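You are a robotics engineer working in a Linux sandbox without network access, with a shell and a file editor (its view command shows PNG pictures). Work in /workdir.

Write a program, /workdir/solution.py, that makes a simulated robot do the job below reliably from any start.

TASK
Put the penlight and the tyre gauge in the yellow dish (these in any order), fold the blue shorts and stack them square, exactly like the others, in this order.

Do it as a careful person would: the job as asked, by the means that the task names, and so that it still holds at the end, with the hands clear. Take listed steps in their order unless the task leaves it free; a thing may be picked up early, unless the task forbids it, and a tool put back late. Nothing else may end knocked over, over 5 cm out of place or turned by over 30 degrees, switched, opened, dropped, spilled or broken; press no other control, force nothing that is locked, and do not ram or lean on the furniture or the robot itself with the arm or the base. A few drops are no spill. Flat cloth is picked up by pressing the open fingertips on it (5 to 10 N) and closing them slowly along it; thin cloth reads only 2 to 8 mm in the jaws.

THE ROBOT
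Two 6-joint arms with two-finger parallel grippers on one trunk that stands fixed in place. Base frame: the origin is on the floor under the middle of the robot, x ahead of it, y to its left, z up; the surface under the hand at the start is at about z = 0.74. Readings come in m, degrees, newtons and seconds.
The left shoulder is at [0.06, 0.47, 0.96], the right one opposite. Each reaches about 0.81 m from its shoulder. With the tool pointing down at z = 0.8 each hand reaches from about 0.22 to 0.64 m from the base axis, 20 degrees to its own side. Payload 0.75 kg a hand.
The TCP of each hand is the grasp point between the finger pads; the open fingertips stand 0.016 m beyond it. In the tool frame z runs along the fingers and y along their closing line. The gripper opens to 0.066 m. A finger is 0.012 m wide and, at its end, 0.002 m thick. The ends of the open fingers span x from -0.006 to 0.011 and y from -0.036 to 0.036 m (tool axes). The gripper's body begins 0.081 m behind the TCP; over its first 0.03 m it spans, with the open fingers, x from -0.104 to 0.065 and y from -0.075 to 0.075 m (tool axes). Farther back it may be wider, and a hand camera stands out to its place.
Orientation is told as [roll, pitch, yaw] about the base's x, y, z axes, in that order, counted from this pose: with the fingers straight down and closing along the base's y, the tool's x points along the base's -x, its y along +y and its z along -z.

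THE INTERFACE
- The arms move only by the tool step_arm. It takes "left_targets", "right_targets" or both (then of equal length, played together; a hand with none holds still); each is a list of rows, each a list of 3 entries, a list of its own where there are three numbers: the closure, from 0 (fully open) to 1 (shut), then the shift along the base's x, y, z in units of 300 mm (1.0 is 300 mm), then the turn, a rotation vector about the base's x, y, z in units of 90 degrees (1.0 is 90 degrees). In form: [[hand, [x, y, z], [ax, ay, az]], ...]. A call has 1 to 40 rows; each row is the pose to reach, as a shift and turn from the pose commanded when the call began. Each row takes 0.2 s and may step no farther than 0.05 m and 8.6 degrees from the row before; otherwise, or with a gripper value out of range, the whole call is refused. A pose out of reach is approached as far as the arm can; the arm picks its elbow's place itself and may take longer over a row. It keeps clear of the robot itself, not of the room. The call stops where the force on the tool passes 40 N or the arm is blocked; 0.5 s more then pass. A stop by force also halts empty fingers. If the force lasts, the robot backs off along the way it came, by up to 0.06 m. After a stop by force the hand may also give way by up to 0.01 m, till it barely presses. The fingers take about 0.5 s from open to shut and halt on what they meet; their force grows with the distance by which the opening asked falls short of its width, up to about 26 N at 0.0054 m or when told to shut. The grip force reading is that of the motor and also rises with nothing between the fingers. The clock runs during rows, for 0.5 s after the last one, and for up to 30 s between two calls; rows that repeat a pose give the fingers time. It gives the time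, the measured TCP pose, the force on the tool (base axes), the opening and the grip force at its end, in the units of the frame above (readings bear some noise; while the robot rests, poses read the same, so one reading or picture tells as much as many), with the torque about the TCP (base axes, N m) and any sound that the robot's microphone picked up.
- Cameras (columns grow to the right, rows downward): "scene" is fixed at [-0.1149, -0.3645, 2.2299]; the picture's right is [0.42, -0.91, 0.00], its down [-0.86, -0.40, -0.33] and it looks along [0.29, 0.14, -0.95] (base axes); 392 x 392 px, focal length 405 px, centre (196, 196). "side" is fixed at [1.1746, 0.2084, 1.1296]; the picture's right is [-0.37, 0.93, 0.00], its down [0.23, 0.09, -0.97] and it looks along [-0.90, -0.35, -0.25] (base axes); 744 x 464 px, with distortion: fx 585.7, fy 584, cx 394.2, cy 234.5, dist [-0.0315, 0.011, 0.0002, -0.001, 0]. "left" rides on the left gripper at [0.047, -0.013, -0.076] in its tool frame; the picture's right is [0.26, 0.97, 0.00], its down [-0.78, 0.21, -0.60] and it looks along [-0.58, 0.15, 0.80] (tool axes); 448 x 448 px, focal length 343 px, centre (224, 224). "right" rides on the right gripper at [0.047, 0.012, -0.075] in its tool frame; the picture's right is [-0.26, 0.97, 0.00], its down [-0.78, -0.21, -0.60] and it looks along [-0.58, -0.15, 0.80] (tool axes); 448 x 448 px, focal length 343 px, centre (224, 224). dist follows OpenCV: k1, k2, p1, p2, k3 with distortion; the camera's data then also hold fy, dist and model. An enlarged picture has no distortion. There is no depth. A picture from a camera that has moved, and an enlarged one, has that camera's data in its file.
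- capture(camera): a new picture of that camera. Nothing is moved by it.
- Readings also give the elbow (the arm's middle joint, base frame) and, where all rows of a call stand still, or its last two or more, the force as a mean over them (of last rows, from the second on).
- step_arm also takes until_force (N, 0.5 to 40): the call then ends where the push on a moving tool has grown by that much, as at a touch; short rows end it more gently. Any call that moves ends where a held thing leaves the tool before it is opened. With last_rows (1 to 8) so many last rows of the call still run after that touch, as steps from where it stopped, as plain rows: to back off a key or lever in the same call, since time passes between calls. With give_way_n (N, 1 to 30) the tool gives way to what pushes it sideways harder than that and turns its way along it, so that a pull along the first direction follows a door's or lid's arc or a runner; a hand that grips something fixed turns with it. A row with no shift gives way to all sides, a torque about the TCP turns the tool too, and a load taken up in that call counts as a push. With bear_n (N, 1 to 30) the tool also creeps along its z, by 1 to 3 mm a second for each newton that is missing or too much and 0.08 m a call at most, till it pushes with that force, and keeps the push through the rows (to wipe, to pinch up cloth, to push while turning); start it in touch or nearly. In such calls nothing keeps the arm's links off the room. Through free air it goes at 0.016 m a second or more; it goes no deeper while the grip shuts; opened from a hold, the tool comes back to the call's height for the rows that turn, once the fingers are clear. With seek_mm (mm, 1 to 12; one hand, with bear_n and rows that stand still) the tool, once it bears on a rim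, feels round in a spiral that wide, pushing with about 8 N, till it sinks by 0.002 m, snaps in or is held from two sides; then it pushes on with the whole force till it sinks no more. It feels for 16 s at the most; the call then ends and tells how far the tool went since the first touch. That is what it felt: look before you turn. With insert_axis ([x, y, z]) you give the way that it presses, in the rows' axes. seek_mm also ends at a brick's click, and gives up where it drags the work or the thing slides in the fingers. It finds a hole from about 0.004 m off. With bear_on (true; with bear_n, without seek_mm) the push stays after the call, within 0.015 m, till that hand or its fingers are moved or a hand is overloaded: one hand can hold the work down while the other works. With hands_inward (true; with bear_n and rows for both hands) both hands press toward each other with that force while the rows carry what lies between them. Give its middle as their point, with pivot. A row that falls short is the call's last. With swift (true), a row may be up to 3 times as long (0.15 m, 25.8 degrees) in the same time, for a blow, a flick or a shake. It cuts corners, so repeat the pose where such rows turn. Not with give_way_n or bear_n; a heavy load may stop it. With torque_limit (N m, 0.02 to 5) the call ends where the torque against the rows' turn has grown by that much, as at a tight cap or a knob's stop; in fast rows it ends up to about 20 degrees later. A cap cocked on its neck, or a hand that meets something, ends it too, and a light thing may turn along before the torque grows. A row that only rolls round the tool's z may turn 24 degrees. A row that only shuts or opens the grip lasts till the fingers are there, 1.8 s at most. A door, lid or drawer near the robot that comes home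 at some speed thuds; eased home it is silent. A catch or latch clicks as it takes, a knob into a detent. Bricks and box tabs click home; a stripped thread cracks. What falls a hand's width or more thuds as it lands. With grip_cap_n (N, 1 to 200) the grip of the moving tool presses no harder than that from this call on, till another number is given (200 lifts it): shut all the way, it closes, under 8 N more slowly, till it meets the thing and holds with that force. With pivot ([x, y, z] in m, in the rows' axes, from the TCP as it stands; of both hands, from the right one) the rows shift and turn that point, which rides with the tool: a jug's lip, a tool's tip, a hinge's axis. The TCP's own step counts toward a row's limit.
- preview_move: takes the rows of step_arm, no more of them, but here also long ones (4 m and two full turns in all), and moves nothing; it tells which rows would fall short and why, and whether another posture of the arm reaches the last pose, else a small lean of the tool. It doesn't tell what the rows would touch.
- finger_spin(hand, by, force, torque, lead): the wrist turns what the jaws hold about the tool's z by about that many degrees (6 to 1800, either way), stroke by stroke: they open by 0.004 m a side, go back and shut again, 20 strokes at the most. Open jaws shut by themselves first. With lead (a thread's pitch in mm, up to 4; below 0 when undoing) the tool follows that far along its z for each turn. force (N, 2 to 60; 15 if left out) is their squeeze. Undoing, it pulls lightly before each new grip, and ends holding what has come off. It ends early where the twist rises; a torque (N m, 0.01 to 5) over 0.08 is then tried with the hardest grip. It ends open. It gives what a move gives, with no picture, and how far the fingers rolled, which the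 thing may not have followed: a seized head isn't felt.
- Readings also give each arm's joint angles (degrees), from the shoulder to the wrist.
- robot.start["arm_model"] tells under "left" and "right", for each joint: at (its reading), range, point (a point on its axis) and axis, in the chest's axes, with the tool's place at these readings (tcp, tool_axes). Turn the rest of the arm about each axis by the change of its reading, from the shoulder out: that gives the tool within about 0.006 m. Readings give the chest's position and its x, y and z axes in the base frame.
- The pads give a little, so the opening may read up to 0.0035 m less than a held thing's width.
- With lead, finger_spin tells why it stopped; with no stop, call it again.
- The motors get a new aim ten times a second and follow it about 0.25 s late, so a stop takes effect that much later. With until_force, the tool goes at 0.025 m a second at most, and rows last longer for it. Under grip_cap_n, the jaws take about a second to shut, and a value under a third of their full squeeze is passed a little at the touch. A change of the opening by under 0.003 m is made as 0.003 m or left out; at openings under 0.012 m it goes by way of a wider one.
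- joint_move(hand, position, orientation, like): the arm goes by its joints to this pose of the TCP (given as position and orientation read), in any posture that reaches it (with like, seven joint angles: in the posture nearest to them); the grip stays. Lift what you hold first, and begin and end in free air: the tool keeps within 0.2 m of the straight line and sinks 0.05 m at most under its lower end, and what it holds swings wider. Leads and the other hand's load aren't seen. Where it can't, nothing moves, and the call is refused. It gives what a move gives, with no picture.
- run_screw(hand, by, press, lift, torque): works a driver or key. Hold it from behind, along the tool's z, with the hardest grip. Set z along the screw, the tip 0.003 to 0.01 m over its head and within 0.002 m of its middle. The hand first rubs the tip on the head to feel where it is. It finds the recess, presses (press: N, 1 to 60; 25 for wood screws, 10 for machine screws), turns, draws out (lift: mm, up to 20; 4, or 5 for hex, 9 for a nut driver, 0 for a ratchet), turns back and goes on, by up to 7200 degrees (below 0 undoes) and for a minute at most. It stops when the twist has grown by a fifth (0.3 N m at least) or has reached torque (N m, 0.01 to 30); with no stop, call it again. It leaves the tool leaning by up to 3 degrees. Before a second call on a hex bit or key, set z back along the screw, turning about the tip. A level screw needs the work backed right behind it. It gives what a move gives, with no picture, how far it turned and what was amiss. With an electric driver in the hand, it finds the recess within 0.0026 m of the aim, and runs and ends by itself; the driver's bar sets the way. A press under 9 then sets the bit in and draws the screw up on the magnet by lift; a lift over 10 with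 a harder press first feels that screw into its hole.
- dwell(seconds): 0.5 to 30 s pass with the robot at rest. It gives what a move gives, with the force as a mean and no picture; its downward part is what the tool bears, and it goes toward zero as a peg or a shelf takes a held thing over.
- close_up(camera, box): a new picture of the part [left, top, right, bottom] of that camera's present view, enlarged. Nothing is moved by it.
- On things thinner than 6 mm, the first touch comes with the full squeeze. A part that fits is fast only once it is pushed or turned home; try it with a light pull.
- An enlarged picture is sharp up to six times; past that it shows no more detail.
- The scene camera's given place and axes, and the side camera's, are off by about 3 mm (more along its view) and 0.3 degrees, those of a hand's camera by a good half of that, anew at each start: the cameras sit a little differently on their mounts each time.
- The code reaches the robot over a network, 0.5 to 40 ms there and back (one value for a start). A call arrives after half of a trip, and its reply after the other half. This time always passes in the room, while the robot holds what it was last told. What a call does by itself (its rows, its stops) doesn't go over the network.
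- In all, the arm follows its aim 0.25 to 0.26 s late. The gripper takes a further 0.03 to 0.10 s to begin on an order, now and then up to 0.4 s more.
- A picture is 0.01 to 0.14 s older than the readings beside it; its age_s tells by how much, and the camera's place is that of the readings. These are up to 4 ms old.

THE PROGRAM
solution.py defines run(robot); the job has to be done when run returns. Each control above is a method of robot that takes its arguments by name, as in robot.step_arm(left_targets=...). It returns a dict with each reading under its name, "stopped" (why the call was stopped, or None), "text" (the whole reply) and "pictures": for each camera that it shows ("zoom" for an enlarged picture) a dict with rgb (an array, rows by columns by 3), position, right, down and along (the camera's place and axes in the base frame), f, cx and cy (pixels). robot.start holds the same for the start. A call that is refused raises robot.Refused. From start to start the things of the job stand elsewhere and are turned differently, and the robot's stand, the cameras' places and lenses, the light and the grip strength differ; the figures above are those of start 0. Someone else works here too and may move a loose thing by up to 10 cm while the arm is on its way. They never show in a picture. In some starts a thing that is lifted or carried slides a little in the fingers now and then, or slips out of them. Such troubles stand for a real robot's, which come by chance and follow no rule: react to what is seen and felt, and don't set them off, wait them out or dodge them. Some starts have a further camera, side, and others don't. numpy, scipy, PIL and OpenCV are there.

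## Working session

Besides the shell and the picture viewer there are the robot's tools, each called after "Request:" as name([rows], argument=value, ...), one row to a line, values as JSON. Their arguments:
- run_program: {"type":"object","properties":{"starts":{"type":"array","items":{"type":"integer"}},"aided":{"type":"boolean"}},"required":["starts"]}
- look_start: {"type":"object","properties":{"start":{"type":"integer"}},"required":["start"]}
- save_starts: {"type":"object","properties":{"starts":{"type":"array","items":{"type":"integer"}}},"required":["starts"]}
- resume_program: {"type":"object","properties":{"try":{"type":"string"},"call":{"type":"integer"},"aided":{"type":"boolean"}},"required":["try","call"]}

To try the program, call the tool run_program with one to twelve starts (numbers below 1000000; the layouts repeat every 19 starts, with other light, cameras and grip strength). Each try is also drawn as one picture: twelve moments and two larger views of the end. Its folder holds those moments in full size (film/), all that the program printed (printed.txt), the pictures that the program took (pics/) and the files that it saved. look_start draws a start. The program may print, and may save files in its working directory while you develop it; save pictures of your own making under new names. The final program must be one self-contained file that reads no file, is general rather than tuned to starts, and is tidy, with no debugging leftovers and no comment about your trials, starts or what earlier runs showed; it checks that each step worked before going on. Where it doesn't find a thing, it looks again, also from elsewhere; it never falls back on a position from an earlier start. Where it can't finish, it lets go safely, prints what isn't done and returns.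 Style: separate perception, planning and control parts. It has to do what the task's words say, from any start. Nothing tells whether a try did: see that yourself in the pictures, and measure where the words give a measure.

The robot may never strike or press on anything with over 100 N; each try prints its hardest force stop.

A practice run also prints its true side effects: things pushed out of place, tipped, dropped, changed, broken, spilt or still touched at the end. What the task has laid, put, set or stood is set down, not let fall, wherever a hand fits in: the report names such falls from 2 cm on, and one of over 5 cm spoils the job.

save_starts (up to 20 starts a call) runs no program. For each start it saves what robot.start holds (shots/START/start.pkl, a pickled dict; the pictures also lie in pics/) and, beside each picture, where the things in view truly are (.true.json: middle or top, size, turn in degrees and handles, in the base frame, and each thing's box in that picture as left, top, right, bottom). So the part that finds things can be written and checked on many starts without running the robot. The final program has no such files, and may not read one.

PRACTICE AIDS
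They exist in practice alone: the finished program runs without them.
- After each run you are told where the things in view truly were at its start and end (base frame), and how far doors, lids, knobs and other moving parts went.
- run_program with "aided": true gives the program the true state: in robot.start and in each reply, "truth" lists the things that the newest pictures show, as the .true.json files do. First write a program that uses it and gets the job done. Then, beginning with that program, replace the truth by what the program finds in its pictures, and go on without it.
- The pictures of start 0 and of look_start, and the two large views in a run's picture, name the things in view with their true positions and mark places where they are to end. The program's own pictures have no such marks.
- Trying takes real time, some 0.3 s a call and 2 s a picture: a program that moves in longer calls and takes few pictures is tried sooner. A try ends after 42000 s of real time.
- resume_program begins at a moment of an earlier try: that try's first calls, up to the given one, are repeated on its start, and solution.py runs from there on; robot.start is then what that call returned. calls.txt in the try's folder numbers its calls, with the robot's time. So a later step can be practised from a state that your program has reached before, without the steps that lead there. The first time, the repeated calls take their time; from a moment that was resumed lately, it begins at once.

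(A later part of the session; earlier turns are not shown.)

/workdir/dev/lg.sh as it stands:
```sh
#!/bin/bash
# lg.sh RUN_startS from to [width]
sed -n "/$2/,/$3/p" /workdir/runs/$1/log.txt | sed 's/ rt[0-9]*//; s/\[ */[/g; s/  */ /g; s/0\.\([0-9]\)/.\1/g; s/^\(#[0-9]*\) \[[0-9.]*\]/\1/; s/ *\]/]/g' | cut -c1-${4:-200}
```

View /workdir/view/a.png

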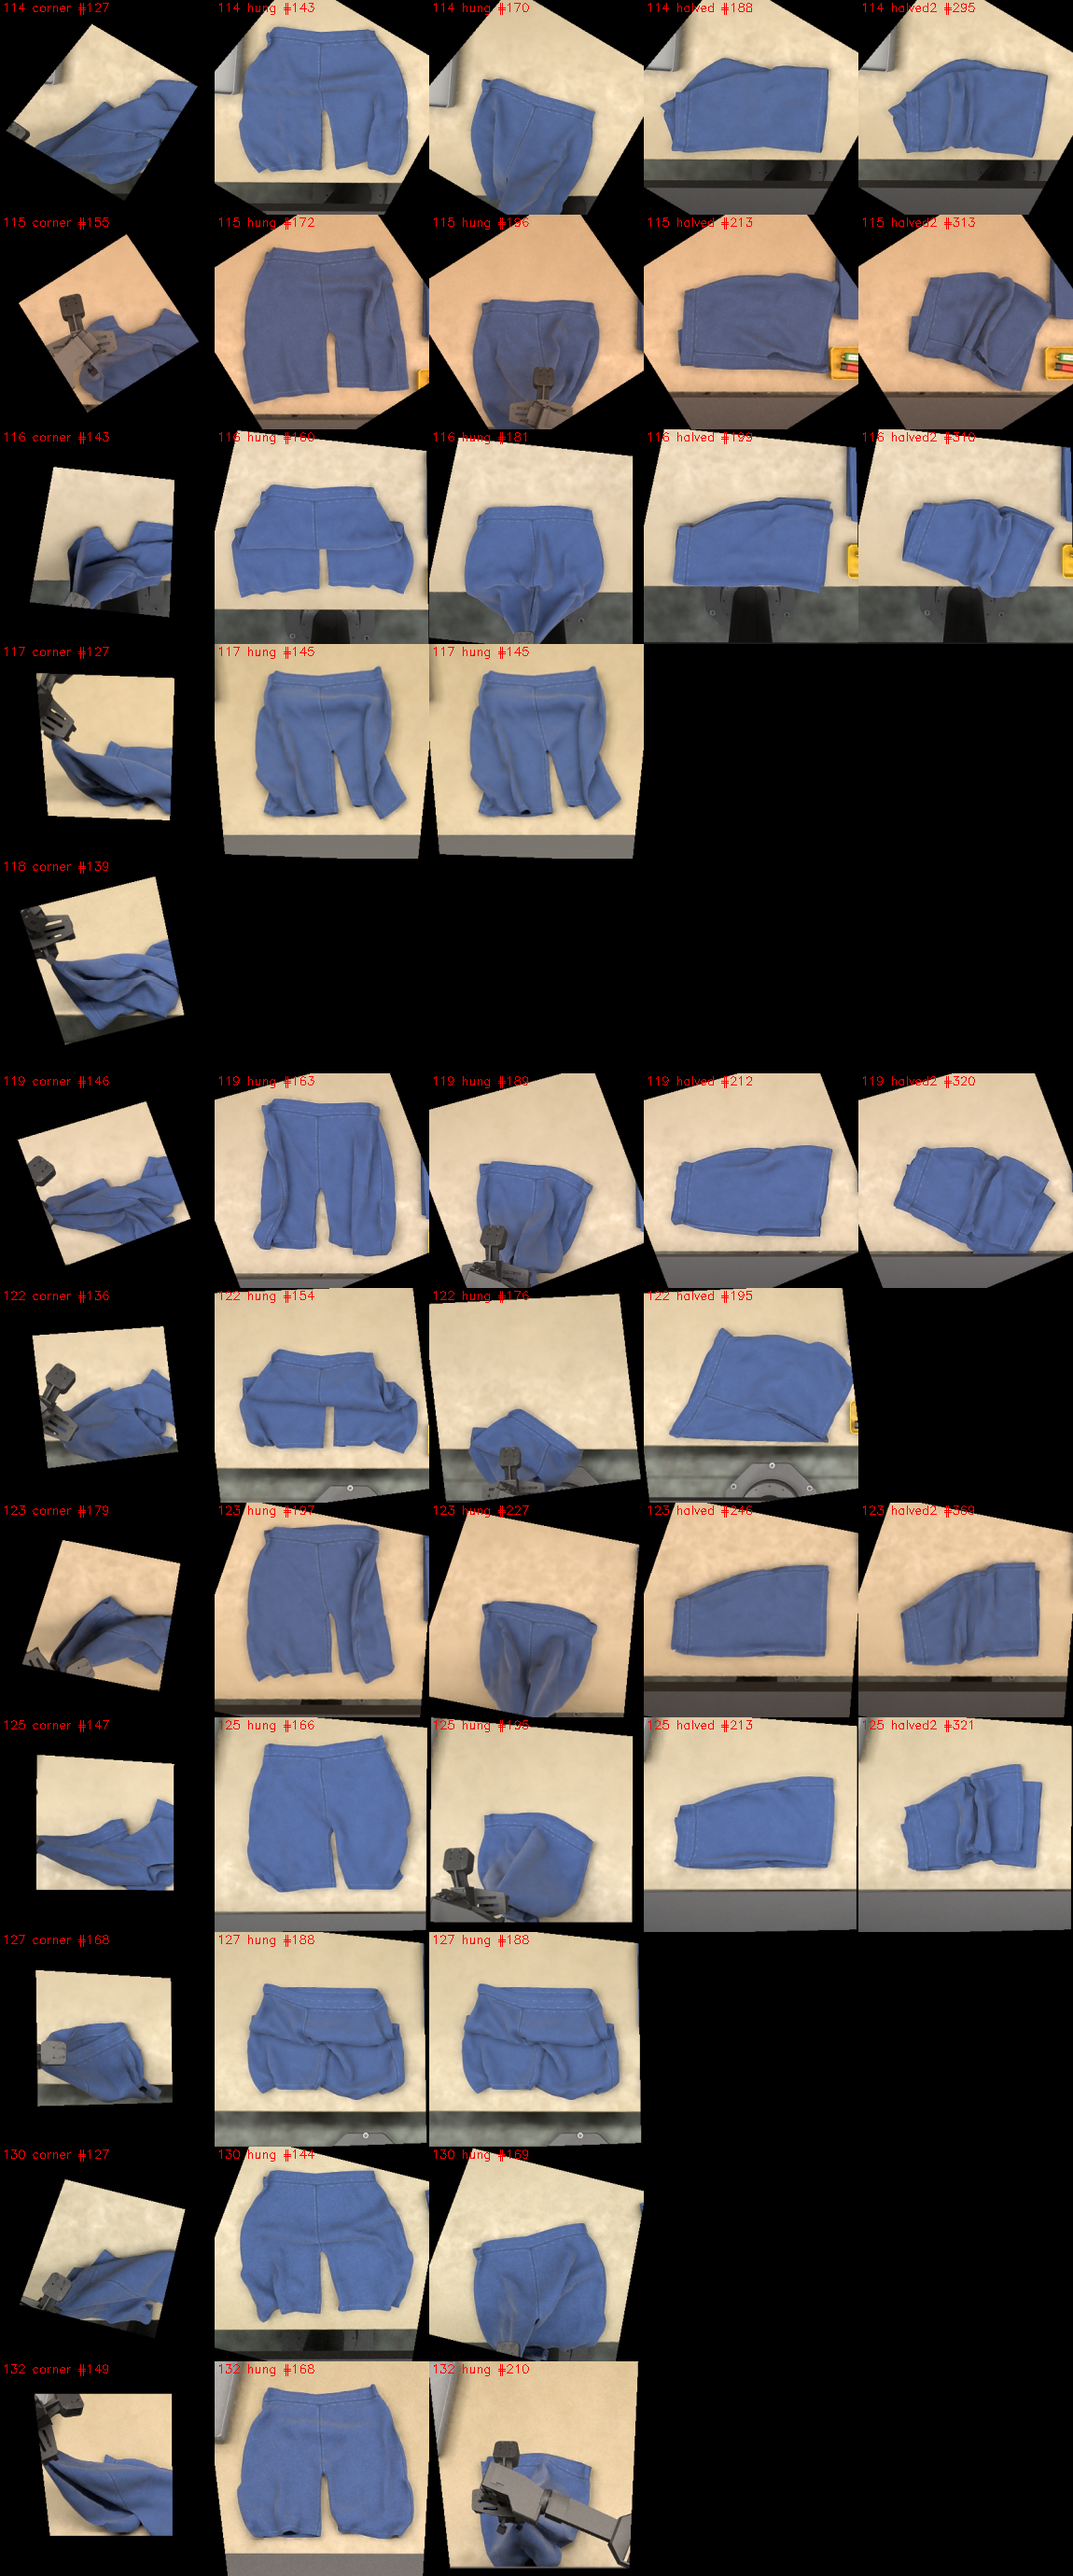

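```bash
cd /workdir && dev/lg.sh 031_start117 '^#145' SETBACK 150; echo; dev/lg.sh 031_start130 '^#144' SETBACK 170
```

```text
#145 close_up scene cloth [[.26, .141, .752], [.248, -.214, .747], [.703, -.204, .759], [.679, .116, .741]] neck [.667, -.05, .741] open .7 top .784
 = inner_hem_corners [[.296, -.11], [.27, -.074]]
#146 hover<take_hems | r [.3 -.095 .836] e[-1 -3 16] F[-1 -1 2] o.066 g0 y23 t1
#147 capture right
 = inner_hem_corners [[.288, -.114], [.259, -.07]]
#148 press<take_hems | r [.293 -.091 .77] e[1 -1 15] F[1 1 2] o.066 g0 y23 t1
#149 _bear<press | r [.293 -.09 .757] e[1 0 18] F[0 0 7] o.066 g0 y23 t2
#150 _bear<press | r [.294 -.09 .757] e[2 0 21] F[-1 -2 13] o.066 g0 y23 t2
#151 _roll_level<press | r [.29 -.091 .757] e[0 0 22] F[-2 -4 13] o.0655 g0 y23 t3
#152 _roll_level<press | r [.291 -.09 .757] e[0 2 21] F[-1 -2 13] o.0658 g0 y24 t1
#153 _roll_level<press | r [.291 -.092 .756] e[0 1 21] F[0 -2 12] o.066 g0 y24 t1
#154 take_hems<halve | r [.293 -.092 .756] e[2 2 20] F[0 -1 15] o.0276 g2 y24 t1
#155 take_hems<halve | r [.286 -.101 .775] e[-2 -6 -4] F[3 4 -2] o.0294 g0 y24 t1
#156 take_hems<halve | r [.288 -.097 .795] e[-5 -11 -9] F[-1 -1 -2] o.0294 g0 y24 t2
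#157 hover<take_hems | r [.288 -.096 .816] e[-4 -4 -4] F[2 4 -2] o.066 g0 y1 t1
#158 capture right
 = inner_hem_corners [[.274, -.152], [.262, -.093]]
#159 hover<take_hems | r [.282 -.125 .819] e[-3 -3 -1] F[2 3 -2] o.066 g0 y11 t1
#160 capture right
 = inner_hem_corners [[.278, -.09], [.32, -.084]]
#161 hover<take_hems | r [.312 -.091 .831] e[-5 -3 11] F[-2 -5 0] o.066 g0 y-29 t1
#162 capture right
 = inner_hem_corners [[.281, -.147], [.269, -.093]]
#163 hover<take_hems | r [.289 -.124 .818] e[-4 -4 -2] F[2 3 -2] o.066 g0 y11 t1
#164 capture right
 = inner_hem_corners [[.278, -.092], [.303, -.09]]
#165 hover<take_hems | r [.306 -.096 .83] e[-2 -4 10] F[-2 -5 -2] o.066 g0 y-22 t1
#166 capture right
 = inner_hem_corners [[.274, -.151], [.267, -.094]]
#167 hover<take_hems | r [.284 -.127 .819] e[-4 -4 -1] F[2 4 -2] o.066 g0 y7 t1
#168 capture right
 = inner_hem_corners [[.278, -.089], [.322, -.081]]
SETBACK the legs' ends are not caught

#144 close_up scene cloth [[.264, .137, .764], [.322, -.24, .742], [.716, -.19, .747], [.701, .135, .741]] neck [.683, -.031, .741] open .8 top .78
 = inner_hem_corners [[.28, -.084], [.272, -.028]]
#145 hover<take_hems | r [.296 -.06 .832] e[2 -4 12] F[-1 -1 2] o.066 g0 y8 t1
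#146 capture right
 = inner_hem_corners [[.292, -.085], [.285, -.024]]
#147 press<take_hems | r [.304 -.051 .768] e[-1 1 14] F[1 1 2] o.066 g0 y7 t1
#148 _bear<press | r [.305 -.049 .761] e[0 3 22] F[0 -1 14] o.066 g0 y8 t2
#149 _roll_level<press | r [.306 -.054 .762] e[1 0 24] F[-3 -5 16] o.0655 g0 y7 t2
#150 _roll_level<press | r [.307 -.053 .762] e[1 2 23] F[-2 -3 14] o.0655 g0 y8 t1
#151 _roll_level<press | r [.305 -.052 .761] e[0 3 22] F[-2 -2 14] o.0658 g0 y8 t1
#152 take_hems<halve | r [.306 -.051 .761] e[1 5 22] F[-1 0 15] o.0252 g0 y8 t2
#153 take_hems<halve | r [.299 -.066 .77] e[-7 -6 -7] F[1 4 -3] o.0238 g0 y8 t2
#154 take_hems<halve | r [.304 -.058 .795] e[-9 -9 -13] F[0 0 -2] o.0238 g0 y7 t3
#155 hover<take_hems | r [.302 -.061 .812] e[-5 -6 -8] F[4 4 -1] o.066 g0 y0 t1
#156 capture right
 = inner_hem_corners [[.289, -.052], [.289, -.049]]
#157 press<pinch | r [.309 -.047 .767] e[-1 -1 13] F[0 1 2] o.066 g0 y0 t1
#158 _bear<press | r [.309 -.045 .761] e[0 1 22] F[-1 -3 18] o.066 g0 y0 t2
#159 _roll_level<press | r [.309 -.047 .763] e[2 2 24] F[-3 -7 17] o.0653 g0 y0 t2
#160 _roll_level<press | r [.307 -.05 .762] e[1 2 23] F[0 0 13] o.0655 g0 y0 t1
#161 _roll_level<press | r [.307 -.049 .761] e[2 3 22] F[0 -1 13] o.0658 g0 y-0 t1
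#162 shut<pinch | r [.309 -.049 .761] e[3 4 22] F[1 0 14] o.0077 g18 y0 t2
#163 pinch<xp | r [.304 -.058 .788] e[-5 -10 -13] F[0 0 -3] o.0072 g16 y-0 t2
#164 draw_waist_near<halve | r [.239 -.017 .906] e[-1 -7 -14] F[0 0 -4] o.007 g16 y-0 t2
#165 close_up scene cloth [[.18, .056, .715], [.215, -.139, .711], [.617, -.199, .749], [.62, .143, .743]] neck [.614, -.037, .741] open .69 top .913
 = far_edge F([.621 -.031] -2.3)
#166 draw_waist_near<halve | r [.24 -.014 .956] e[0 -4 -14] F[1 0 -4] o.007 g16 y-0 t2
#167 close_up scene cloth [[.185, -.023, .736], [.218, -.14, .709], [.611, -.192, .751], [.572, .15, .745]] neck [.59, -.03, .742] open .63 top .962
 = far_edge F([.589 -.021] 5.7)
#168 draw_waist_near<halve | r [.241 -.011 .996] e[1 -1 -14] F[0 0 -4] o.007 g16 y-0 t1
#169 close_up scene cloth [[.195, -.065, .755], [.219, -.141, .706], [.597, -.18, .751], [.523, .155, .744]] neck [.557, -.021, .742] open .58 top 1.003
 = far_edge F([.555 -.012] 11.9)
SETBACK the left hand does not reach [.53 -.02 .76]
```

```bash
cd /workdir && cat src/a_plans.py src/b_qcloth.py
```

```text
# ----------------------------------------------------------------------------
# Planning: places for the rigid things
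# ----------------------------------------------------------------------------

def touches(box, point, margin):
    return bool((np.abs(box.frame.local(point)) < np.array([box.length, box.width]) / 2 + margin).all())


def lies_in(thing, dish):
    ends = thing.frame.world([(-thing.length / 2, 0), (thing.length / 2, 0)])
    return all(touches(dish, end, -0.005) for end in ends)


def picking_hand(thing):
    return "right" if distance(thing.frame.origin, SHOULDER["right"]) < 0.595 else "left"


def relay_place(table, tray, neighbour):
    """A free place near the table's edge that both hands reach."""
    places = [np.array([max(table.near + x, 0.275), y]) for x in (0.06, 0.09, 0.12) for y in np.arange(-0.1, 0.06, 0.02)]

    def cost(place):
        crowding = 0.3 * (touches(tray, place, 0.06) + touches(neighbour, place, 0.06))
        return max(distance(place, SHOULDER["left"]), distance(place, SHOULDER["right"]) + 0.02) + crowding

    return Frame(min(places, key=cost), 90.0)


def raking(point):
    """The path that rakes a thing out from under the robot's platform."""
    return at(point - (0.03, 0), TABLE + 0.006), at((0.265, point[1]), TABLE + 0.006)


def way_past(tray, start, end):
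    """Points on the straight way between two others, drawn towards the robot where the tray stands in it."""
    points = [(start + share * (end - start))[:2] for share in SHARES]
    for point in points:
        while touches(tray, point, 0.05) and point[0] > 0.25:
            point[0] -= 0.01
    return points


def tray_aside(table, tray):
    """The nearest place for the tray that leaves room for the shorts and keeps them in the left hand's reach."""
    rim = Frame(np.zeros(2), tray.frame.angle).world(along_outline(rectangle(tray.length, tray.width), 0.02))
    steps = np.stack(np.meshgrid(np.arange(0, 0.36, 0.01), np.arange(0, 0.36, 0.01)), -1).reshape(-1, 2)
    places = tray.frame.origin + steps
    x, y = np.moveaxis(places[:, None] + rim, -1, 0)
    in_the_way = np.maximum(0.29 - y, np.minimum(0.43 - y, table.front + 0.33 - x)).max(axis=1)
    off_table = y.max(axis=1) - (table.left - 0.01)
    too_far = np.linalg.norm(places - SHOULDER["left"][:2], axis=1) - 0.725
    cost = np.linalg.norm(steps, axis=1) + np.clip([5 * in_the_way, 20 * off_table, 20 * too_far], 0, None).sum(axis=0)
    return Frame(places[np.argmin(cost)], tray.frame.angle)


def tray_hold(tray, goal):
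    """The place on a wall, and the heading across it, by which the tray slides to a goal with the least turning."""
    holds = [((-tray.length / 2, y), 0.0) for y in np.arange(-0.07, 0.071, 0.02)]
    holds += [((x, tray.width / 2), 90.0) for x in np.arange(-0.1, 0.101, 0.02)]
    across = left_of(unit(tray.frame.local(goal.origin)))

    def cost(hold):
        reach = max(distance(frame.world(hold[0]), SHOULDER["left"]) for frame in (tray.frame, goal))
        return abs(across @ hold[0]) + 0.2 * max(reach - 0.58, 0) + 5 * max(reach - 0.66, 0)

    return min(holds, key=cost)


def place_in_dish(dish, neighbour):
    """Where a thing goes in the dish's frame: beside its neighbour, if that lies there."""
    side = np.sign(dish.frame.local(neighbour.frame.origin)[1]) if lies_in(neighbour, dish) else 1.0
    return np.array([0.0, -0.017 * side])


# ----------------------------------------------------------------------------
# Planning: the cloth's way
# ----------------------------------------------------------------------------

FAR_REACH = 0.71


def folding_line(dish):
    """How far to the left the shorts' centre line lies while they are spread out."""
    return float(np.clip(dish.frame.origin[1] + 0.40, -0.03, 0.05))


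def leftmost_reach(x, reach=FAR_REACH):
    """How far to the left the right hand gets at this distance ahead."""
    return SHOULDER["right"][1] + np.sqrt(max(reach ** 2 - (x - SHOULDER["right"][0]) ** 2, 0))


def room_ahead(frame, half_span, reach):
    """How far ahead of a frame both hands get, side by side."""
    rooms = []
    for hand in HANDS:
        behind, aside = frame.local(SHOULDER[hand]) - (0, SIDE[hand] * half_span)
        rooms.append(behind + np.sqrt(max(reach ** 2 - aside ** 2, 0)))
    return min(rooms)


def reaching(hand, position, lean, twist=0.0):
    """A place for one hand, whose fingers lean the way the arm points."""
    return {hand: (position, bearing(hand, position) + twist, (lean, bearing(hand, position)))}


def two_handed(frame, half_span, stations, yaws, ground=TABLE):
    """Places for both hands, side by side, at stations (ahead, height) of a frame."""
    return [{hand: (at(frame.world((ahead, SIDE[hand] * half_span)), ground + height), yaws[hand] + frame.angle)
             for hand in HANDS} for ahead, height in stations]


def likeliest_waist_end(tips, hold, shortest):
    """Of the corners on the table, the sharpest one about a waistband's length from a hold, and that length."""
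    lengths = [np.linalg.norm(at(tip.point, TABLE + 0.01) - hold) for tip in tips]
    choices = [(tip, length) for tip, length in zip(tips, lengths) if shortest < length < 0.365
               and tip.point[0] > hold[0] + 0.04 and distance(tip.point, SHOULDER["right"]) < 0.72]
    return max(choices, key=lambda choice: choice[0].sharpness, default=(None, 0.0))


def outward_lay(hems, waist):
    """Stations that draw the hanging shorts away from the robot; what does not fit in between is laid in a pleat."""
    stations = [(hems, LENGTH + 0.07), (hems + 0.01, LENGTH - 0.01), (hems + 0.12, LENGTH - 0.055), (hems + 0.25, 0.30)]
    if waist - hems < LENGTH - 0.03:
        stations.append((waist - 0.22, 0.21))
    return stations + [(waist - 0.035, 0.055), (waist, 0.035)]


def cross_fold(widths):
    """How far from the waist the fold runs, and its slant, such that the legs' ends come out as wide as the pile's."""
    slant = np.clip(min((0.305 - width) / (2 * (along - 0.27)) for along, width in widths.items()), 0, 0.085)
    return 0.268 - 0.06 * slant, slant


def inward_lay(drop, start):
    """Stations that brush the edge of hanging cloth over the ground and then draw it down towards the robot."""
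    return [(start, drop + 0.07), (start - 0.015, drop + 0.015), (start - 0.09, drop - 0.03), (0.04, 0.06), (0.0, 0.03)]


def doubled_lay(start):
    """Like an inward lay, for shorts that hang from their cross fold: the shorter legs get a brushing of their own."""
    stations = inward_lay(0.265, start)
    touch = min(start - 0.115, 0.27)
    return stations[:3] + [(touch, 0.2), (touch - 0.085, 0.17)] + stations[3:]


# ----------------------------------------------------------------------------
# Planning: the pile's way
# ----------------------------------------------------------------------------

PILE_GYRATION = 0.125


def pile_offset(frame, goal):
    """How far the pile's outline is from where it should be."""
    return np.linalg.norm(frame.world(FOLDED) - goal.world(FOLDED), axis=1).max()


def pile_aside(table, pile, dish, line):
    """Where the pile leaves room for the shorts when they lie along a line."""
    if pile.world(FOLDED)[:, 1].max() < line - 0.30:
        return pile
    behind_dish = dish.frame.origin[0] + dish.width / 2 + 0.035
    return Frame(np.array([max(pile.origin[0], behind_dish), max(line - 0.32, table.right + 0.30)]), 0.0)


def stacking_place(table, dish):
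    """Where both hands reach over the pile, clear of the dish."""
    best, outline = np.array([max(table.near - 0.015, 0.26), -0.025, 12.0]), along_outline(FOLDED, 0.015)
    changes = sorted(np.ndindex(16, 5, 3), key=lambda change: np.dot(change, (1, 0.8, 1)))
    places = [Frame(np.array([x, y]), angle) for x, y, angle in best + np.array(changes) * (0.01, 0.01, 4)]
    return next((place for place in places if not any(touches(dish, point, 0.015) for point in place.world(outline))), places[0])


def waiting_place(table, stacking, half_span):
    """Where the hands set the folded shorts down while the pile is fetched."""
    return Frame(np.array([max(table.near + 0.05, 0.265), stacking.origin[1] + 0.335 - half_span]), stacking.angle - 7)


def pile_motions(angle, holds, paths, dish):
    """While points of the pile follow paths: its last headings, how errors of heading grow, and how far it shoves the dish."""
    holds, paths = holds @ (1, 1j), paths @ (1, 1j)
    arms = holds - PILE_MIDDLE @ (1, 1j)
    angles, growth = [np.radians(angle) + np.zeros(len(holds))], 0.0
    for step in np.diff(paths).T:
        moment = step * np.conj(arms * np.exp(1j * angles[-1])) / (PILE_GYRATION ** 2 + np.abs(arms) ** 2)
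        angles.append(angles[-1] + moment.imag)
        growth = growth - moment.real
    angles = np.stack(angles, axis=1)
    rim = dish.frame.world(along_outline(rectangle(dish.length, dish.width), 0.05)) @ (1, 1j)
    local = (rim - paths[..., None]) * np.exp(-1j * angles[..., None]) + holds[:, None, None]
    overlap = np.minimum(local.real + 0.02, 0.175 - np.abs(local.imag + 0.15)).max(axis=-1)
    return np.degrees(angles[:, -1]), np.exp(growth), overlap


def plan_drag(frame, goal, dish):
    """The path for a fingertip on the pile that brings it closest to a goal, past the dish."""
    spots = [(x, y) for x in np.arange(0.035, 0.24, 0.025) for y in -np.arange(0.035, 0.26, 0.025) if x < 0.17 or y > -0.16]
    bends = [(0.5, 0.0)] + [(share, bulge) for share in (0.15, 0.5, 0.85) for bulge in (0.04, 0.08, 0.14)]
    holds = np.repeat(spots, len(bends), axis=0)
    shares, bulges = np.tile(bends, (len(spots), 1)).T[..., None]
    starts, ends = frame.world(holds), goal.world(holds)
    vias = starts + shares * (ends - starts) + bulges * (1, 0)
    paths = np.concatenate([np.linspace(starts, vias, 10, endpoint=False, axis=1), np.linspace(vias, ends, 11, axis=1)], axis=1)
    angles, growth, overlap = pile_motions(frame.angle, holds, paths, dish)
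    shove = (overlap.max(axis=1) - overlap[:, [0, -1]].max(axis=1).clip(0, 0.02)).clip(0)
    reach = np.linalg.norm(paths - SHOULDER["right"][:2], axis=-1).max(axis=1)
    cost = np.abs(angles - goal.angle) + 2 * growth + 30 * bulges[:, 0] + 1500 * shove
    cost += 30 * (reach - 0.58).clip(0) + 3000 * (reach - FAR_REACH).clip(0)
    best = np.argmin(cost)
    return [starts[best], vias[best], ends[best]]


# The rectangle that the folded shorts have to fill, in the pile's frame.
STACK = Box(Frame(np.array([0.136, -0.153]), 0.0), 0.278, 0.314)


def overhang(points):
    """How far points in the pile's frame stand out beyond it."""
    return (np.abs(points - STACK.frame.origin) - (STACK.length / 2, STACK.width / 2)).max(axis=(-1, -2), initial=0.0)


Push = namedtuple("Push", "hand side hold start way length")
# Places on the pile's sides, each with the heading that leads into the pile.
PUSH_SPOTS = ([(x, 0, -90) for x in np.arange(0.03, 0.24, 0.025)] + [(0, -y, 0) for y in np.arange(0.045, 0.23, 0.025)]
              + [(0.272, -y, 180) for y in (0.045, 0.095, 0.145)] + [(x, -0.29, 90) for x in (0.07, 0.1, 0.13, 0.16)])
PUSHES = np.array([(*spot, skew, length) for spot in PUSH_SPOTS for skew in (-15, 0, 15)
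                   for length in (0.008, 0.018, 0.035, 0.06, 0.1, 0.15)])
PUSH_RUN_UP = 0.035
PUSH_HEIGHT = TABLE + 0.016


def wrist_reach(hand, points, headings):
    """How far from the shoulder the wrist has to be for pushes with the fingers pointing their way."""
    offsets = (points - SHOULDER[hand][:2]) @ (1, 1j)
    leans = headings + wrapped(np.angle(offsets, deg=True) - headings).clip(-65, 65)
    return np.abs(offsets - 0.135 * np.exp(1j * np.radians(leans)))


def turned(points, angles):
    products = points @ (1, 1j) * np.exp(1j * np.radians(angles))
    return np.stack([products.real, products.imag], axis=-1)


def pile_misses(origins, angles, goal):
    """How badly poses of the pile miss a goal; what lies beyond it is hard to draw back."""
    offsets = origins + turned(PILE_MIDDLE, angles) - goal.world(PILE_MIDDLE)
    gaps = np.linalg.norm(offsets, axis=-1)
    return gaps + 3 * (gaps - 0.015).clip(0, 0.04) + offsets[..., 0].clip(0) + 0.002 * np.abs(angles - goal.angle)


def first_push(frame, goal, dish, barred, depth=8, breadth=80):
    """Searches for a series of pushes that takes the pile to a goal past the dish, and gives the first one's number or -1."""
    origins, angles, costs, firsts = frame.origin[None], np.array([frame.angle]), np.zeros(1), None
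    ranking = [(pile_misses(*frame, goal) - 0.003, -1)]
    for _ in range(depth):
        states, moves = (grid.ravel() for grid in np.indices((len(angles), len(PUSHES))))
        holds, (sides, skews, lengths) = PUSHES[moves, :2], PUSHES[moves, 2:].T
        headings = angles[states] + sides + skews
        starts, ways = origins[states] + turned(holds, angles[states]), direction(headings).T
        run_ups, ends = starts - PUSH_RUN_UP * ways, starts + lengths[:, None] * ways
        reach = np.min([np.maximum(wrist_reach(hand, run_ups, headings), wrist_reach(hand, ends, headings)) for hand in HANDS], axis=0)
        angles, _, overlap = pile_motions(angles[states], holds, np.linspace(starts, ends, 5, axis=1), dish)
        origins, firsts = ends - turned(holds, angles), moves if firsts is None else firsts[states]
        misses = pile_misses(origins, angles, goal)
        costs = costs[states] + 0.003 + 0.03 * misses + 0.00005 * np.abs(skews) + 0.3 * (reach - 0.57).clip(0)
        costs += 3 * (overlap[:, 1:].max(axis=1) + 0.12 * lengths - overlap[:, 0].clip(0.016)).clip(0)
        blocked = (np.abs(dish.frame.local(run_ups)) < np.array([dish.length, dish.width]) / 2 + 0.025).all(axis=1)
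        blocked |= (reach > 0.585) | (run_ups[:, 0] - 0.03 * ways[:, 0] < PLATFORM_EDGE + 0.06)
        blocked |= origins[:, 0] < min(frame.origin[0], 0.26) - 0.02
        costs += 10 * (blocked | np.isin(firsts, barred))
        order = np.argsort(costs + misses)
        ranking.append(((costs + misses)[order[0]], firsts[order[0]]))
        cells = np.rint(np.column_stack([origins[order] / 0.035, angles[order] / 10])) @ (1, 1e3, 1e6)
        kept = order[np.sort(np.unique(cells, return_index=True)[1])[:breadth]]
        origins, angles, costs, firsts = origins[kept], angles[kept], costs[kept], firsts[kept]
    return min(ranking)[1]


def plan_push(frame, goal, dish):
    """The next push towards a goal that a hand can make, or None."""
    barred = []
    for _ in range(25):
        barred.append(first_push(frame, goal, dish, barred))
        if barred[-1] < 0:
            break
        x, y, side, skew, length = PUSHES[barred[-1]]
        start, way = frame.world((x, y)), direction(frame.angle + side + skew)
        path = [at(start + step * way, PUSH_HEIGHT) for step in (-PUSH_RUN_UP, length)]
        costs = {hand: path_options(hand, path, way)[1].min(initial=np.inf) for hand in HANDS}
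        hand = min(costs, key=costs.get)
        if np.isfinite(costs[hand]):
            return Push(hand, side, np.array([x, y]), start, way, length)
    return None


Tip = namedtuple("Tip", "point inward sharpness")


def cloth_tips(view, cloth, bare, radius=0.022):
    """Corners of the cloth's silhouette that stand out over bare ground."""
    size = int(radius / view.cell)
    disk = cv2.getStructuringElement(cv2.MORPH_ELLIPSE, (2 * size + 1,) * 2).astype(np.float32)
    cloth = view.grown(view.grown(cloth, -0.003), 0.003)
    share = cv2.filter2D((bare & ~cloth).astype(np.float32), -1, disk / disk.sum())
    share *= cloth & ~ndimage.binary_erosion(cloth)
    peaks = (share > 0.53) & (share < 0.8) & (share == ndimage.maximum_filter(share, 2 * size))
    return [Tip(point, unit(view.points[cloth & view.within(point, radius)].mean(axis=0) - point), sharpness)
            for point, sharpness in zip(view.points[peaks], share[peaks])]


def tip_near(view, point, radius=0.03):
    """The cloth's corner close to where it is expected, or None."""
    cloth = view.coloured("blue")
    tips = cloth_tips(view, cloth, view.seen, 0.016)
    tips = [tip for tip in tips if distance(tip.point, point) < radius]
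    return max(tips, key=lambda tip: tip.sharpness - 4 * distance(tip.point, point), default=None)


def run_end(view, mask, start, way, longest):
    """How far a patch goes on from a point in it."""
    steps = np.arange(0, longest, view.cell)
    inside = view.sample(mask, start + steps[:, None] * way)
    return longest if inside.all() else steps[np.argmin(inside)]


def inner_hem_corners(view, cloth, guess):
    """The corners of the left and right leg beside the gap between them, or None."""
    brightness = view.channels[2]
    size = int(0.014 / view.cell) | 1
    cloth = cloth & (brightness > 0.68 * ndimage.grey_closing(brightness, (size, size)))
    cloth = view.grown(view.grown(cloth, -0.003), 0.003)
    local = guess.local(view.points)
    across = cv2.morphologyEx(cloth.astype(np.uint8), cv2.MORPH_CLOSE, np.ones((int(0.08 / view.cell) | 1, 1), np.uint8),
                              borderType=cv2.BORDER_CONSTANT, borderValue=0) > 0
    gap = across & ~cloth & view.seen & (np.abs(local[..., 1]) < 0.08) & (np.abs(local[..., 0]) < 0.14)
    labels, count = ndimage.label(ndimage.binary_dilation(gap))
    patches = [gap & (labels == label) for label in range(1, count + 1)]
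    gap = max(patches, key=lambda patch: np.ptp(local[patch][:, 0]), default=None)
    if gap is None or np.ptp(local[gap][:, 0]) < 0.015:
        return None
    points = local[gap]
    end = points[:, 0].max()
    mouth = points[np.abs(points[:, 0] - max(end - 0.018, points[:, 0].min())) < 0.004]
    corners = []
    for side, edge in ((1, mouth[:, 1].max()), (-1, mouth[:, 1].min())):
        start = guess.world((mouth[0, 0], edge + side * 0.013))
        corners.append(guess.world((mouth[0, 0] + run_end(view, cloth, start, direction(guess.angle), 0.06), edge)))
    return np.array(corners)


def edge_point(view, mask, frame, start, angle, longest=0.3):
    """Where a patch ends on the way from a point of a frame along one of its headings."""
    start, way = frame.world(start), direction(frame.angle + angle)
    return start + way * run_end(view, mask, start, way, longest)


def far_edge(view, cloth):
    """The middle and the heading of the cloth's farthest edge."""
    xs = view.points[..., 0]
    far = np.percentile(xs[cloth], 99)
    frame = Frame(view.points[cloth & (np.abs(xs - far + 0.1) < 0.02)].mean(axis=0), 0.0)
    for _ in range(2):
        right, middle, left = (edge_point(view, cloth, frame, (0, side), 0) for side in (-0.1, 0, 0.1))
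        angle = heading(left - right) - 90
        edge = Frame(middle, angle)
        sides = [edge.local(edge_point(view, cloth, edge, (-depth, 0), turn))[1]
                 for depth in (0.035, 0.05, 0.065) for turn in (90, -90)]
        frame = Frame(edge.world((-0.08, np.mean(sides))), angle)
    return Frame(edge_point(view, cloth, frame, (0, 0), 0), frame.angle)


def dark_lines(view):
    """How much darker than their surroundings seams and creases are."""
    brightness = view.channels[2]
    size = int(0.011 / view.cell) | 1
    return 1 - brightness / ndimage.grey_closing(brightness + 1e-3, (size, size))


def waistband_evidence(view, cloth, lines, tip):
    """How clearly a dark seam runs a waistband's width inside an edge that starts at this corner."""
    along, depths = np.arange(0.02, 0.115, 0.003), np.array([-0.012, 0.012, *np.arange(0.03, 0.05, 0.002)])
    grid, best = np.stack(np.meshgrid(along, depths), -1), 0.0
    for side in (1, -1):
        for turn in range(0, 100, 4):
            points = Frame(tip.point, heading(tip.inward) - side * turn).world(grid * (1, side))
            outside, inside = view.sample(cloth, points[:2]).mean(axis=1)
            seams = ndimage.maximum_filter1d(view.sample(lines, points[2:]), 3, axis=0)
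            best = max(best, (inside - outside) * np.percentile(seams, 35, axis=1).max().clip(0, 0.12))
    return best


def fit_garment(view, mask, outline, angles, hidden=None):
    """Fits an outline to a patch of cloth, trying it at several headings."""
    centre = view.points[mask].mean(axis=0)
    middle = along_outline(outline).mean(axis=0)
    return fit_outline(view, mask, outline, [Frame(Frame(centre, angle).world(-middle), angle) for angle in angles], hidden)


def measure_strip(view, cloth):
    """The frame of the halved shorts, from the waist end of their fold, and how well they match their outline."""
    frame, misfit = fit_garment(view, cloth, HALVED, (-90,))
    first, last = (edge_point(view, cloth, frame, (along, 0.12), -90) for along in (0.04, 0.23))
    frame = Frame(first, heading(last - first))
    waist = frame.local(edge_point(view, cloth, frame, (0.06, 0.09), 180))[0]
    return Frame(frame.world((waist, 0)), frame.angle), misfit


def strip_edge(view, cloth, strip, along, side):
    """How far from the strip's fold its outer edge (side 1) or its inner edge (side -1) lies."""
    return strip.local(edge_point(view, cloth, strip, (along, 0.13), 90 * side))[1]


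def measure_pack(view, cloth, hidden, angle):
    """The rectangle round the twice folded shorts, and how well they match their outline."""
    frame, misfit = fit_garment(view, cloth, FOLDED, (angle,), hidden)
    local = frame.local(view.points[view.grown(view.grown(cloth, -0.004), 0.004)])
    low, high = local.min(axis=0), local.max(axis=0)
    return Box(Frame(frame.world((low + high) / 2), frame.angle), *(high - low)), misfit


def waist_corners(view, cloth):
    """The cloth's corners, the one that looks most like an end of the waistband first."""
    lines = dark_lines(view)
    return sorted(cloth_tips(view, cloth, view.seen),
                  key=lambda tip: -waistband_evidence(view, cloth, lines, tip) - 0.25 * min(tip.sharpness, 0.68))
```

```bash
cd /workdir && cat src/a_geometry.py
```

```text
"""Puts the penlight and the tyre gauge in the dish, then folds the shorts onto their pile."""
import re
from collections import namedtuple

import cv2
import numpy as np
from scipy import ndimage, optimize
from scipy.spatial.transform import Rotation

# ----------------------------------------------------------------------------
# Geometry
# ----------------------------------------------------------------------------

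TABLE = 0.74
HANDS = ("left", "right")
SIDE = {"left": 1.0, "right": -1.0}
SHOULDER = {"left": np.array([0.06, 0.47, 0.96]), "right": np.array([0.06, -0.47, 0.96])}
UPPER_ARM, FOREARM, WRIST = 0.306, 0.300, 0.200
FINGERTIP = 0.016
FULL_OPENING = 0.066
DOWN = np.diag([-1.0, 1.0, -1.0])
UP = np.array([0.0, 0.0, 1.0])

# Folded shorts, from the corner where both folds meet; the waistband lies ahead and the legs' ends to the right.
FOLDED = np.array([(0, 0), (0.272, 0), (0.272, -0.19), (0.198, -0.21), (0.198, -0.30), (0.04, -0.285), (0, -0.267)])
PILE_MIDDLE = np.array([0.13, -0.145])
PILE_TOP = TABLE + 0.032
LENGTH = 0.455
# Shorts halved lengthwise, from the waist end of the fold.
HALVED = np.array([(0, 0), (0.465, 0), (0.47, 0.275), (0.36, 0.28), (0.16, 0.245), (0.05, 0.19), (0, 0.185)])


class Setback(Exception):
    """A step could not be done as planned."""


def unit(vector):
    vector = np.asarray(vector, float)
    return vector / max(np.linalg.norm(vector), 1e-9)


def heading(vector):
    return float(np.degrees(np.arctan2(vector[1], vector[0])))


def direction(angle):
    return np.array([np.cos(np.radians(angle)), np.sin(np.radians(angle))])


def left_of(vector):
    return np.array([-vector[1], vector[0]])


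def wrapped(angle, period=360.0):
    return (angle + period / 2) % period - period / 2


def distance(a, b):
    return float(np.linalg.norm(np.asarray(a)[:2] - np.asarray(b)[:2]))


def at(point, z):
    return np.array([point[0], point[1], z], float)


def bearing(hand, point):
    """Direction in which the arm points when it reaches for this point."""
    return heading(np.asarray(point)[:2] - SHOULDER[hand][:2])


class Frame(namedtuple("Frame", "origin angle")):
    """A place and heading on the table; local points are (ahead, to the left)."""

    def world(self, points):
        ahead = direction(self.angle)
        return np.asarray(self.origin) + np.asarray(points, float) @ np.array([ahead, left_of(ahead)])

    def local(self, points):
        ahead = direction(self.angle)
        return (np.asarray(points, float)[..., :2] - self.origin) @ np.array([ahead, left_of(ahead)]).T


Box = namedtuple("Box", "frame length width")


def frame_between(points):
    """The frame midway between a left and a right point, headed across the line that joins them."""
    left, right = (points[hand][:2] for hand in HANDS)
    return Frame((left + right) / 2, heading(left - right) - 90)


def along_outline(corners, spacing=0.006):
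    """Points at even spacing round a polygon."""
    return np.vstack([np.linspace(a, b, max(int(distance(a, b) / spacing), 1), endpoint=False)
                      for a, b in zip(corners, np.roll(corners, -1, axis=0))])


def rectangle(length, width):
    return np.array([(-1, -1), (1, -1), (1, 1), (-1, 1)]) * (length / 2, width / 2)


def tool_axes(yaw, tilt=0.0, towards=0.0):
    """Tool turned by yaw, whose fingers then lean by tilt towards a heading. Takes arrays."""
    yaw, tilt, towards = np.radians(np.broadcast_arrays(yaw, tilt, towards))
    zero = np.zeros_like(yaw, float)
    lean = Rotation.from_rotvec(np.stack([tilt * np.sin(towards), -tilt * np.cos(towards), zero], -1))
    turn = Rotation.from_rotvec(np.stack([zero, zero, yaw], -1))
    return (lean * turn).as_matrix() @ DOWN


def yaw_of(axes):
    """The tool's turn about the vertical, apart from its lean."""
    _, _, z, w = Rotation.from_matrix(axes @ DOWN).as_quat()
    return wrapped(2 * np.degrees(np.arctan2(z, w)))


def tilt_of(axes):
    """How far the tool leans about its closing line."""
    return -np.degrees(np.arcsin(axes[2, 0]))


def hinge_of(axes):
    """The level direction across the closing line."""
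    hinge = np.cross(axes[..., 1], UP)
    return hinge / np.linalg.norm(hinge, axis=-1, keepdims=True)


def rolled_about_tips(position, axes, angle):
    """The tool's pose after one fingertip has been raised and the other lowered."""
    rolled = Rotation.from_rotvec(np.radians(angle) * hinge_of(axes)).as_matrix() @ axes
    return position + FINGERTIP * (axes - rolled)[..., 2], rolled


def angle_between(axes, other):
    trace = np.sum(axes * other, axis=(-1, -2))
    return np.degrees(np.arccos(np.clip((trace - 1) / 2, -1, 1)))


# ----------------------------------------------------------------------------
# Planning: poses that the arms can take
# ----------------------------------------------------------------------------

Goal = namedtuple("Goal", "position axes closure", defaults=(None, None, None))
Posture = namedtuple("Posture", "slack roll elbow wrist")

# Balls (x, y, z, radius in the tool frame) that enclose a gripper.
GRIPPER_BALLS = np.array([
    [0, 0, -0.01, 0.030], [0, 0, -0.05, 0.040], [0, 0.05, -0.095, 0.035], [0, -0.05, -0.095, 0.035],
    [0.04, 0, -0.095, 0.030], [-0.08, 0, -0.11, 0.040], [0, 0, -0.14, 0.050], [0, 0, -0.20, 0.050]])
BODY_CORNERS = np.array([(x, y, -0.081) for x, y in ((-0.104, 0.03), (-0.104, -0.03), (0.065, 0), (0, 0.075), (0, -0.075))])
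PLATFORM_EDGE = 0.185


def posture(hand, position, axes):
    """The arm's elbow and wrist at a tool pose, and how many degrees are left to its nearest limit."""
    wrist = np.asarray(position) - WRIST * axes[..., 2]
    offset = wrist - SHOULDER[hand]
    out, up = np.hypot(offset[..., 0], offset[..., 1]), offset[..., 2]
    stretch = np.hypot(out, up)
    cosine = (UPPER_ARM ** 2 + stretch ** 2 - FOREARM ** 2) / (2 * UPPER_ARM * stretch)
    upper = np.arctan2(out, up) - np.arccos(np.clip(cosine, -1, 1))
    fore = np.arctan2(out - UPPER_ARM * np.sin(upper), up - UPPER_ARM * np.cos(upper))
    radial = offset * [1, 1, 0] / out[..., None]
    across = np.cross(UP, radial)
    along = radial * np.sin(fore)[..., None] + UP * np.cos(fore)[..., None]
    local = np.stack([np.cross(across, along), across, along], -2) @ axes
    bend = np.degrees(np.arccos(np.clip(local[..., 2, 2], -1, 1)))
    twist = np.degrees(np.arctan2(local[..., 1, 2], local[..., 0, 2]))
    roll = np.degrees(np.arctan2(local[..., 2, 1], -local[..., 2, 0]))
    shoulder = np.degrees(upper) - 11.3
    slack = np.min([(0.603 - stretch) / 0.002, 70 - shoulder, 175 - np.degrees(fore) + shoulder,
                    126 - bend, bend - 12, 110 - np.abs(twist), 168 - np.abs(roll)], axis=0)
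    elbow = SHOULDER[hand] + UPPER_ARM * (radial * np.sin(upper)[..., None] + UP * np.cos(upper)[..., None])
    return Posture(slack, roll, elbow, wrist)


def arm_balls(hand, position, axes):
    _, _, elbow, wrist = posture(hand, position, axes)
    centres = [position + axes @ ball[:3] for ball in GRIPPER_BALLS]
    centres += [wrist + share * (elbow - wrist) for share in (0.2, 0.4, 0.6, 0.8)]
    return np.stack(centres, -2), np.append(GRIPPER_BALLS[:, 3], [0.045] * 4)


def clearance(left_position, left_axes, right_position, right_axes):
    """Free space between the arms, for each left orientation (rows) and each right one (columns)."""
    left, radii = arm_balls("left", left_position, left_axes)
    right, _ = arm_balls("right", right_position, right_axes)
    gaps = np.linalg.norm(left[:, None, :, None] - right[None, :, None, :], axis=-1)
    return (gaps - radii[:, None] - radii).min(axis=(2, 3))


SHARES = (0.2, 0.4, 0.6, 0.8)
LEANS = np.array([(0, 0)] + [(tilt, towards) for tilt in range(5, 100, 5) for towards in range(0, 360, 15)], float)


def blend(start, end, share):
    """The pose a share of the way between two others."""
    turn = Rotation.from_matrix(end.axes @ start.axes.T).as_rotvec()
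    return Goal(start.position + share * (end.position - start.position),
                Rotation.from_rotvec(share * turn).as_matrix() @ start.axes)


def carry_options(hand, position, yaw, lean=(0.0, 0.0), before=None):
    """Orientations that reach a position in free air, with their costs."""
    turns = np.repeat([0.0, -15, 15, -35, 35], len(LEANS))
    leans = np.tile(LEANS, (5, 1))
    axes = tool_axes(yaw + turns, leans[:, 0], leans[:, 1])
    wanted = tool_axes(yaw, *lean)
    cost = angle_between(axes, wanted) + 0.5 * np.abs(turns)
    slack = posture(hand, position, axes).slack
    cost += 2.0 * np.clip(7 - slack, 0, None)
    if before is not None:
        cost += 0.25 * angle_between(axes, before.axes)
        on_the_way = [posture(hand, *blend(before, Goal(position, axes), share)[:2]).slack for share in SHARES]
        cost += 1.5 * np.clip(4 - np.min(on_the_way, axis=0), 0, 20)
    usable = (slack > 1) & (lowest_body_height(position, axes) > TABLE + 0.012)
    return axes[usable], cost[usable]


def body_corners(position, axes):
    """Corners of the gripper's body where it begins, behind the fingers."""
    return np.asarray(position)[..., None, :] + BODY_CORNERS @ np.swapaxes(axes, -1, -2)


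def lowest_body_height(position, axes):
    return body_corners(position, axes)[..., 2].min(axis=-1)


def pinch_options(hand, point, line, freedom, later_turn=0.0, tilt=0.0):
    """Orientations with level fingertips on a point, closing within freedom of a line, with their costs."""
    turns, flips, tilts = (grid.ravel() for grid in np.meshgrid(
        np.arange(-freedom, freedom + 1, 5.0), (0.0, 180.0), np.arange(-48, 49, 4.0)))
    yaws = line - 90 + turns + flips
    axes = tool_axes(yaws, tilts, yaws)
    tcp = np.asarray(point) - FINGERTIP * axes[..., 2]
    slack = np.min([posture(hand, tcp + rise * UP, axes).slack for rise in (-0.035, 0.07)], axis=0)
    cost = np.abs(turns) + 0.5 * np.abs(tilts - tilt) + 0.05 * np.abs(wrapped(yaws - bearing(hand, point)))
    rolled = [posture(hand, *rolled_about_tips(tcp - 0.02 * UP, axes, angle)).slack for angle in (-6, 6)]
    cost += 1.5 * np.clip(8 - slack, 0, None) + np.clip(2 - np.min(rolled, axis=0), 0, None)
    room = body_corners(tcp, axes)[..., 0].min(axis=-1) - PLATFORM_EDGE
    cost += 600 * np.clip(0.008 - room, 0, None) + 100 * (room < 0)
    usable = (slack > 1) & (lowest_body_height(tcp, axes) > point[2] + 0.012)
    usable &= np.abs(posture(hand, tcp, axes).roll - later_turn) < 165
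    return axes[usable], cost[usable]


def path_options(hand, points, way=None):
    """Orientations in which the fingertips can follow a path, with their costs; to push, they point the way."""
    leans = LEANS[LEANS[:, 0] <= 55]
    axes = tool_axes(np.mean([bearing(hand, point) for point in points]), leans[:, 0], leans[:, 1])
    tools = [point - FINGERTIP * axes[..., 2] for point in points]
    slack = np.min([posture(hand, tool + rise * UP, axes).slack for tool in tools for rise in (-0.02, 0.06)], axis=0)
    room = np.min([body_corners(tool, axes)[..., 0].min(axis=-1) for tool in tools], axis=0) - PLATFORM_EDGE
    body = body_corners(tools[0], axes) - points[0]
    usable = (slack > 1) & (room > 0) & (body[..., 2].min(axis=-1) > 0.012)
    cost = leans[:, 0]
    if way is not None:
        lead = np.degrees(np.arctan2(axes[:, :2, 2] @ way, -axes[:, 2, 2]))
        usable &= (lead > 12) & (body[..., 2].min(axis=-1) > 0.03) & ((body[..., :2] @ way < 0) | (body[..., 2] > 0.075)).all(axis=-1)
        cost = 0.2 * cost + np.clip(30 - lead, 0, None)
    return axes[usable], (cost + 3 * np.clip(8 - slack, 0, None))[usable]


def choose_orientations(positions, options, gap=0.02):
    """The cheapest orientation for each hand, such that the arms keep apart."""
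    for hand, (axes, _) in options.items():
        if not len(axes):
            raise Setback(f"the {hand} hand does not reach {np.round(positions[hand], 2)}")
    for stride in (1, 4, 16):
        best = {hand: np.argsort(cost)[:60 * stride:stride] for hand, (_, cost) in options.items()}
        left, right = (options[hand][0][best[hand]] for hand in HANDS)
        free = clearance(positions["left"], left, positions["right"], right)
        cost = options["left"][1][best["left"]][:, None] + options["right"][1][best["right"]]
        cost = cost + 400 * np.clip(2 * gap - free, 0, None) + np.where(free > gap, 0, np.inf)
        if np.isfinite(cost.min()):
            row, column = np.unravel_index(np.argmin(cost), cost.shape)
            return {"left": left[row], "right": right[column]}
    raise Setback("the hands would meet")


def arc(hand, start, end, bulge=0.0):
    """Points on the way between two others, round the shoulder."""
    radii, bearings = ([measure(point) for point in (start, end)] for measure in (
        lambda point: distance(point, SHOULDER[hand]), lambda point: bearing(hand, point)))
    return [SHOULDER[hand][:2] + (np.interp(share, (0, 1), radii) + bulge * np.sin(np.pi * share))
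            * direction(np.interp(share, (0, 1), bearings)) for share in SHARES]


def poses_along(hand, start, goal, points, height):
    """Poses that lead from one pose to another by way of points, at a height at least."""
    ends = (start, goal)
    bearings = [bearing(hand, pose.position) for pose in ends]
    rolls = [posture(hand, pose.position, pose.axes).roll for pose in ends]
    turn = wrapped(yaw_of(goal.axes) - yaw_of(start.axes))
    turn += 360 * np.round((bearings[1] - bearings[0] - rolls[1] + rolls[0] - turn) / 360)
    poses = []
    for share, point in zip(SHARES, points):
        position = at(point, max(height, np.interp(share, (0, 1), [pose.position[2] for pose in ends])))
        fingers = (1 - share) * start.axes[:, 2] + share * goal.axes[:, 2]
        lean = (np.degrees(np.arctan2(np.linalg.norm(fingers[:2]), -fingers[2])), heading(fingers))
        axes, cost = carry_options(hand, position, yaw_of(start.axes) + share * turn, lean)
        if not len(axes):
            raise Setback(f"the {hand} hand finds no way to {np.round(goal.position, 2)}")
        poses.append(Goal(position, axes[np.argmin(cost)], goal.closure))
    return poses + [goal._replace(position=at(goal.position, max(goal.position[2], height - 0.05))), goal]


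def free_ways(starts, goals):
    """Poses for each hand that has a goal, on a way that keeps clear of the other hand."""
    choices = []
    for height, bulge in ((0.16, 0.0), (0.17, -0.08), (0.10, 0.03), (0.08, 0.08)):
        ways = {hand: poses_along(hand, starts[hand], goal, arc(hand, starts[hand].position, goal.position, bulge),
                                  TABLE + height) for hand, goal in goals.items()}
        waypoints = [dict(zip(ways, poses)) for poses in zip(*ways.values())]
        pairs = [[{**starts, **waypoint}[hand] for hand in HANDS] for waypoint in waypoints]
        choices.append((min(clearance(left.position, left.axes[None], right.position, right.axes[None]).item()
                            for left, right in pairs), waypoints))
        if choices[-1][0] > 0.02:
            break
    return max(choices, key=lambda choice: choice[0])[1]
```

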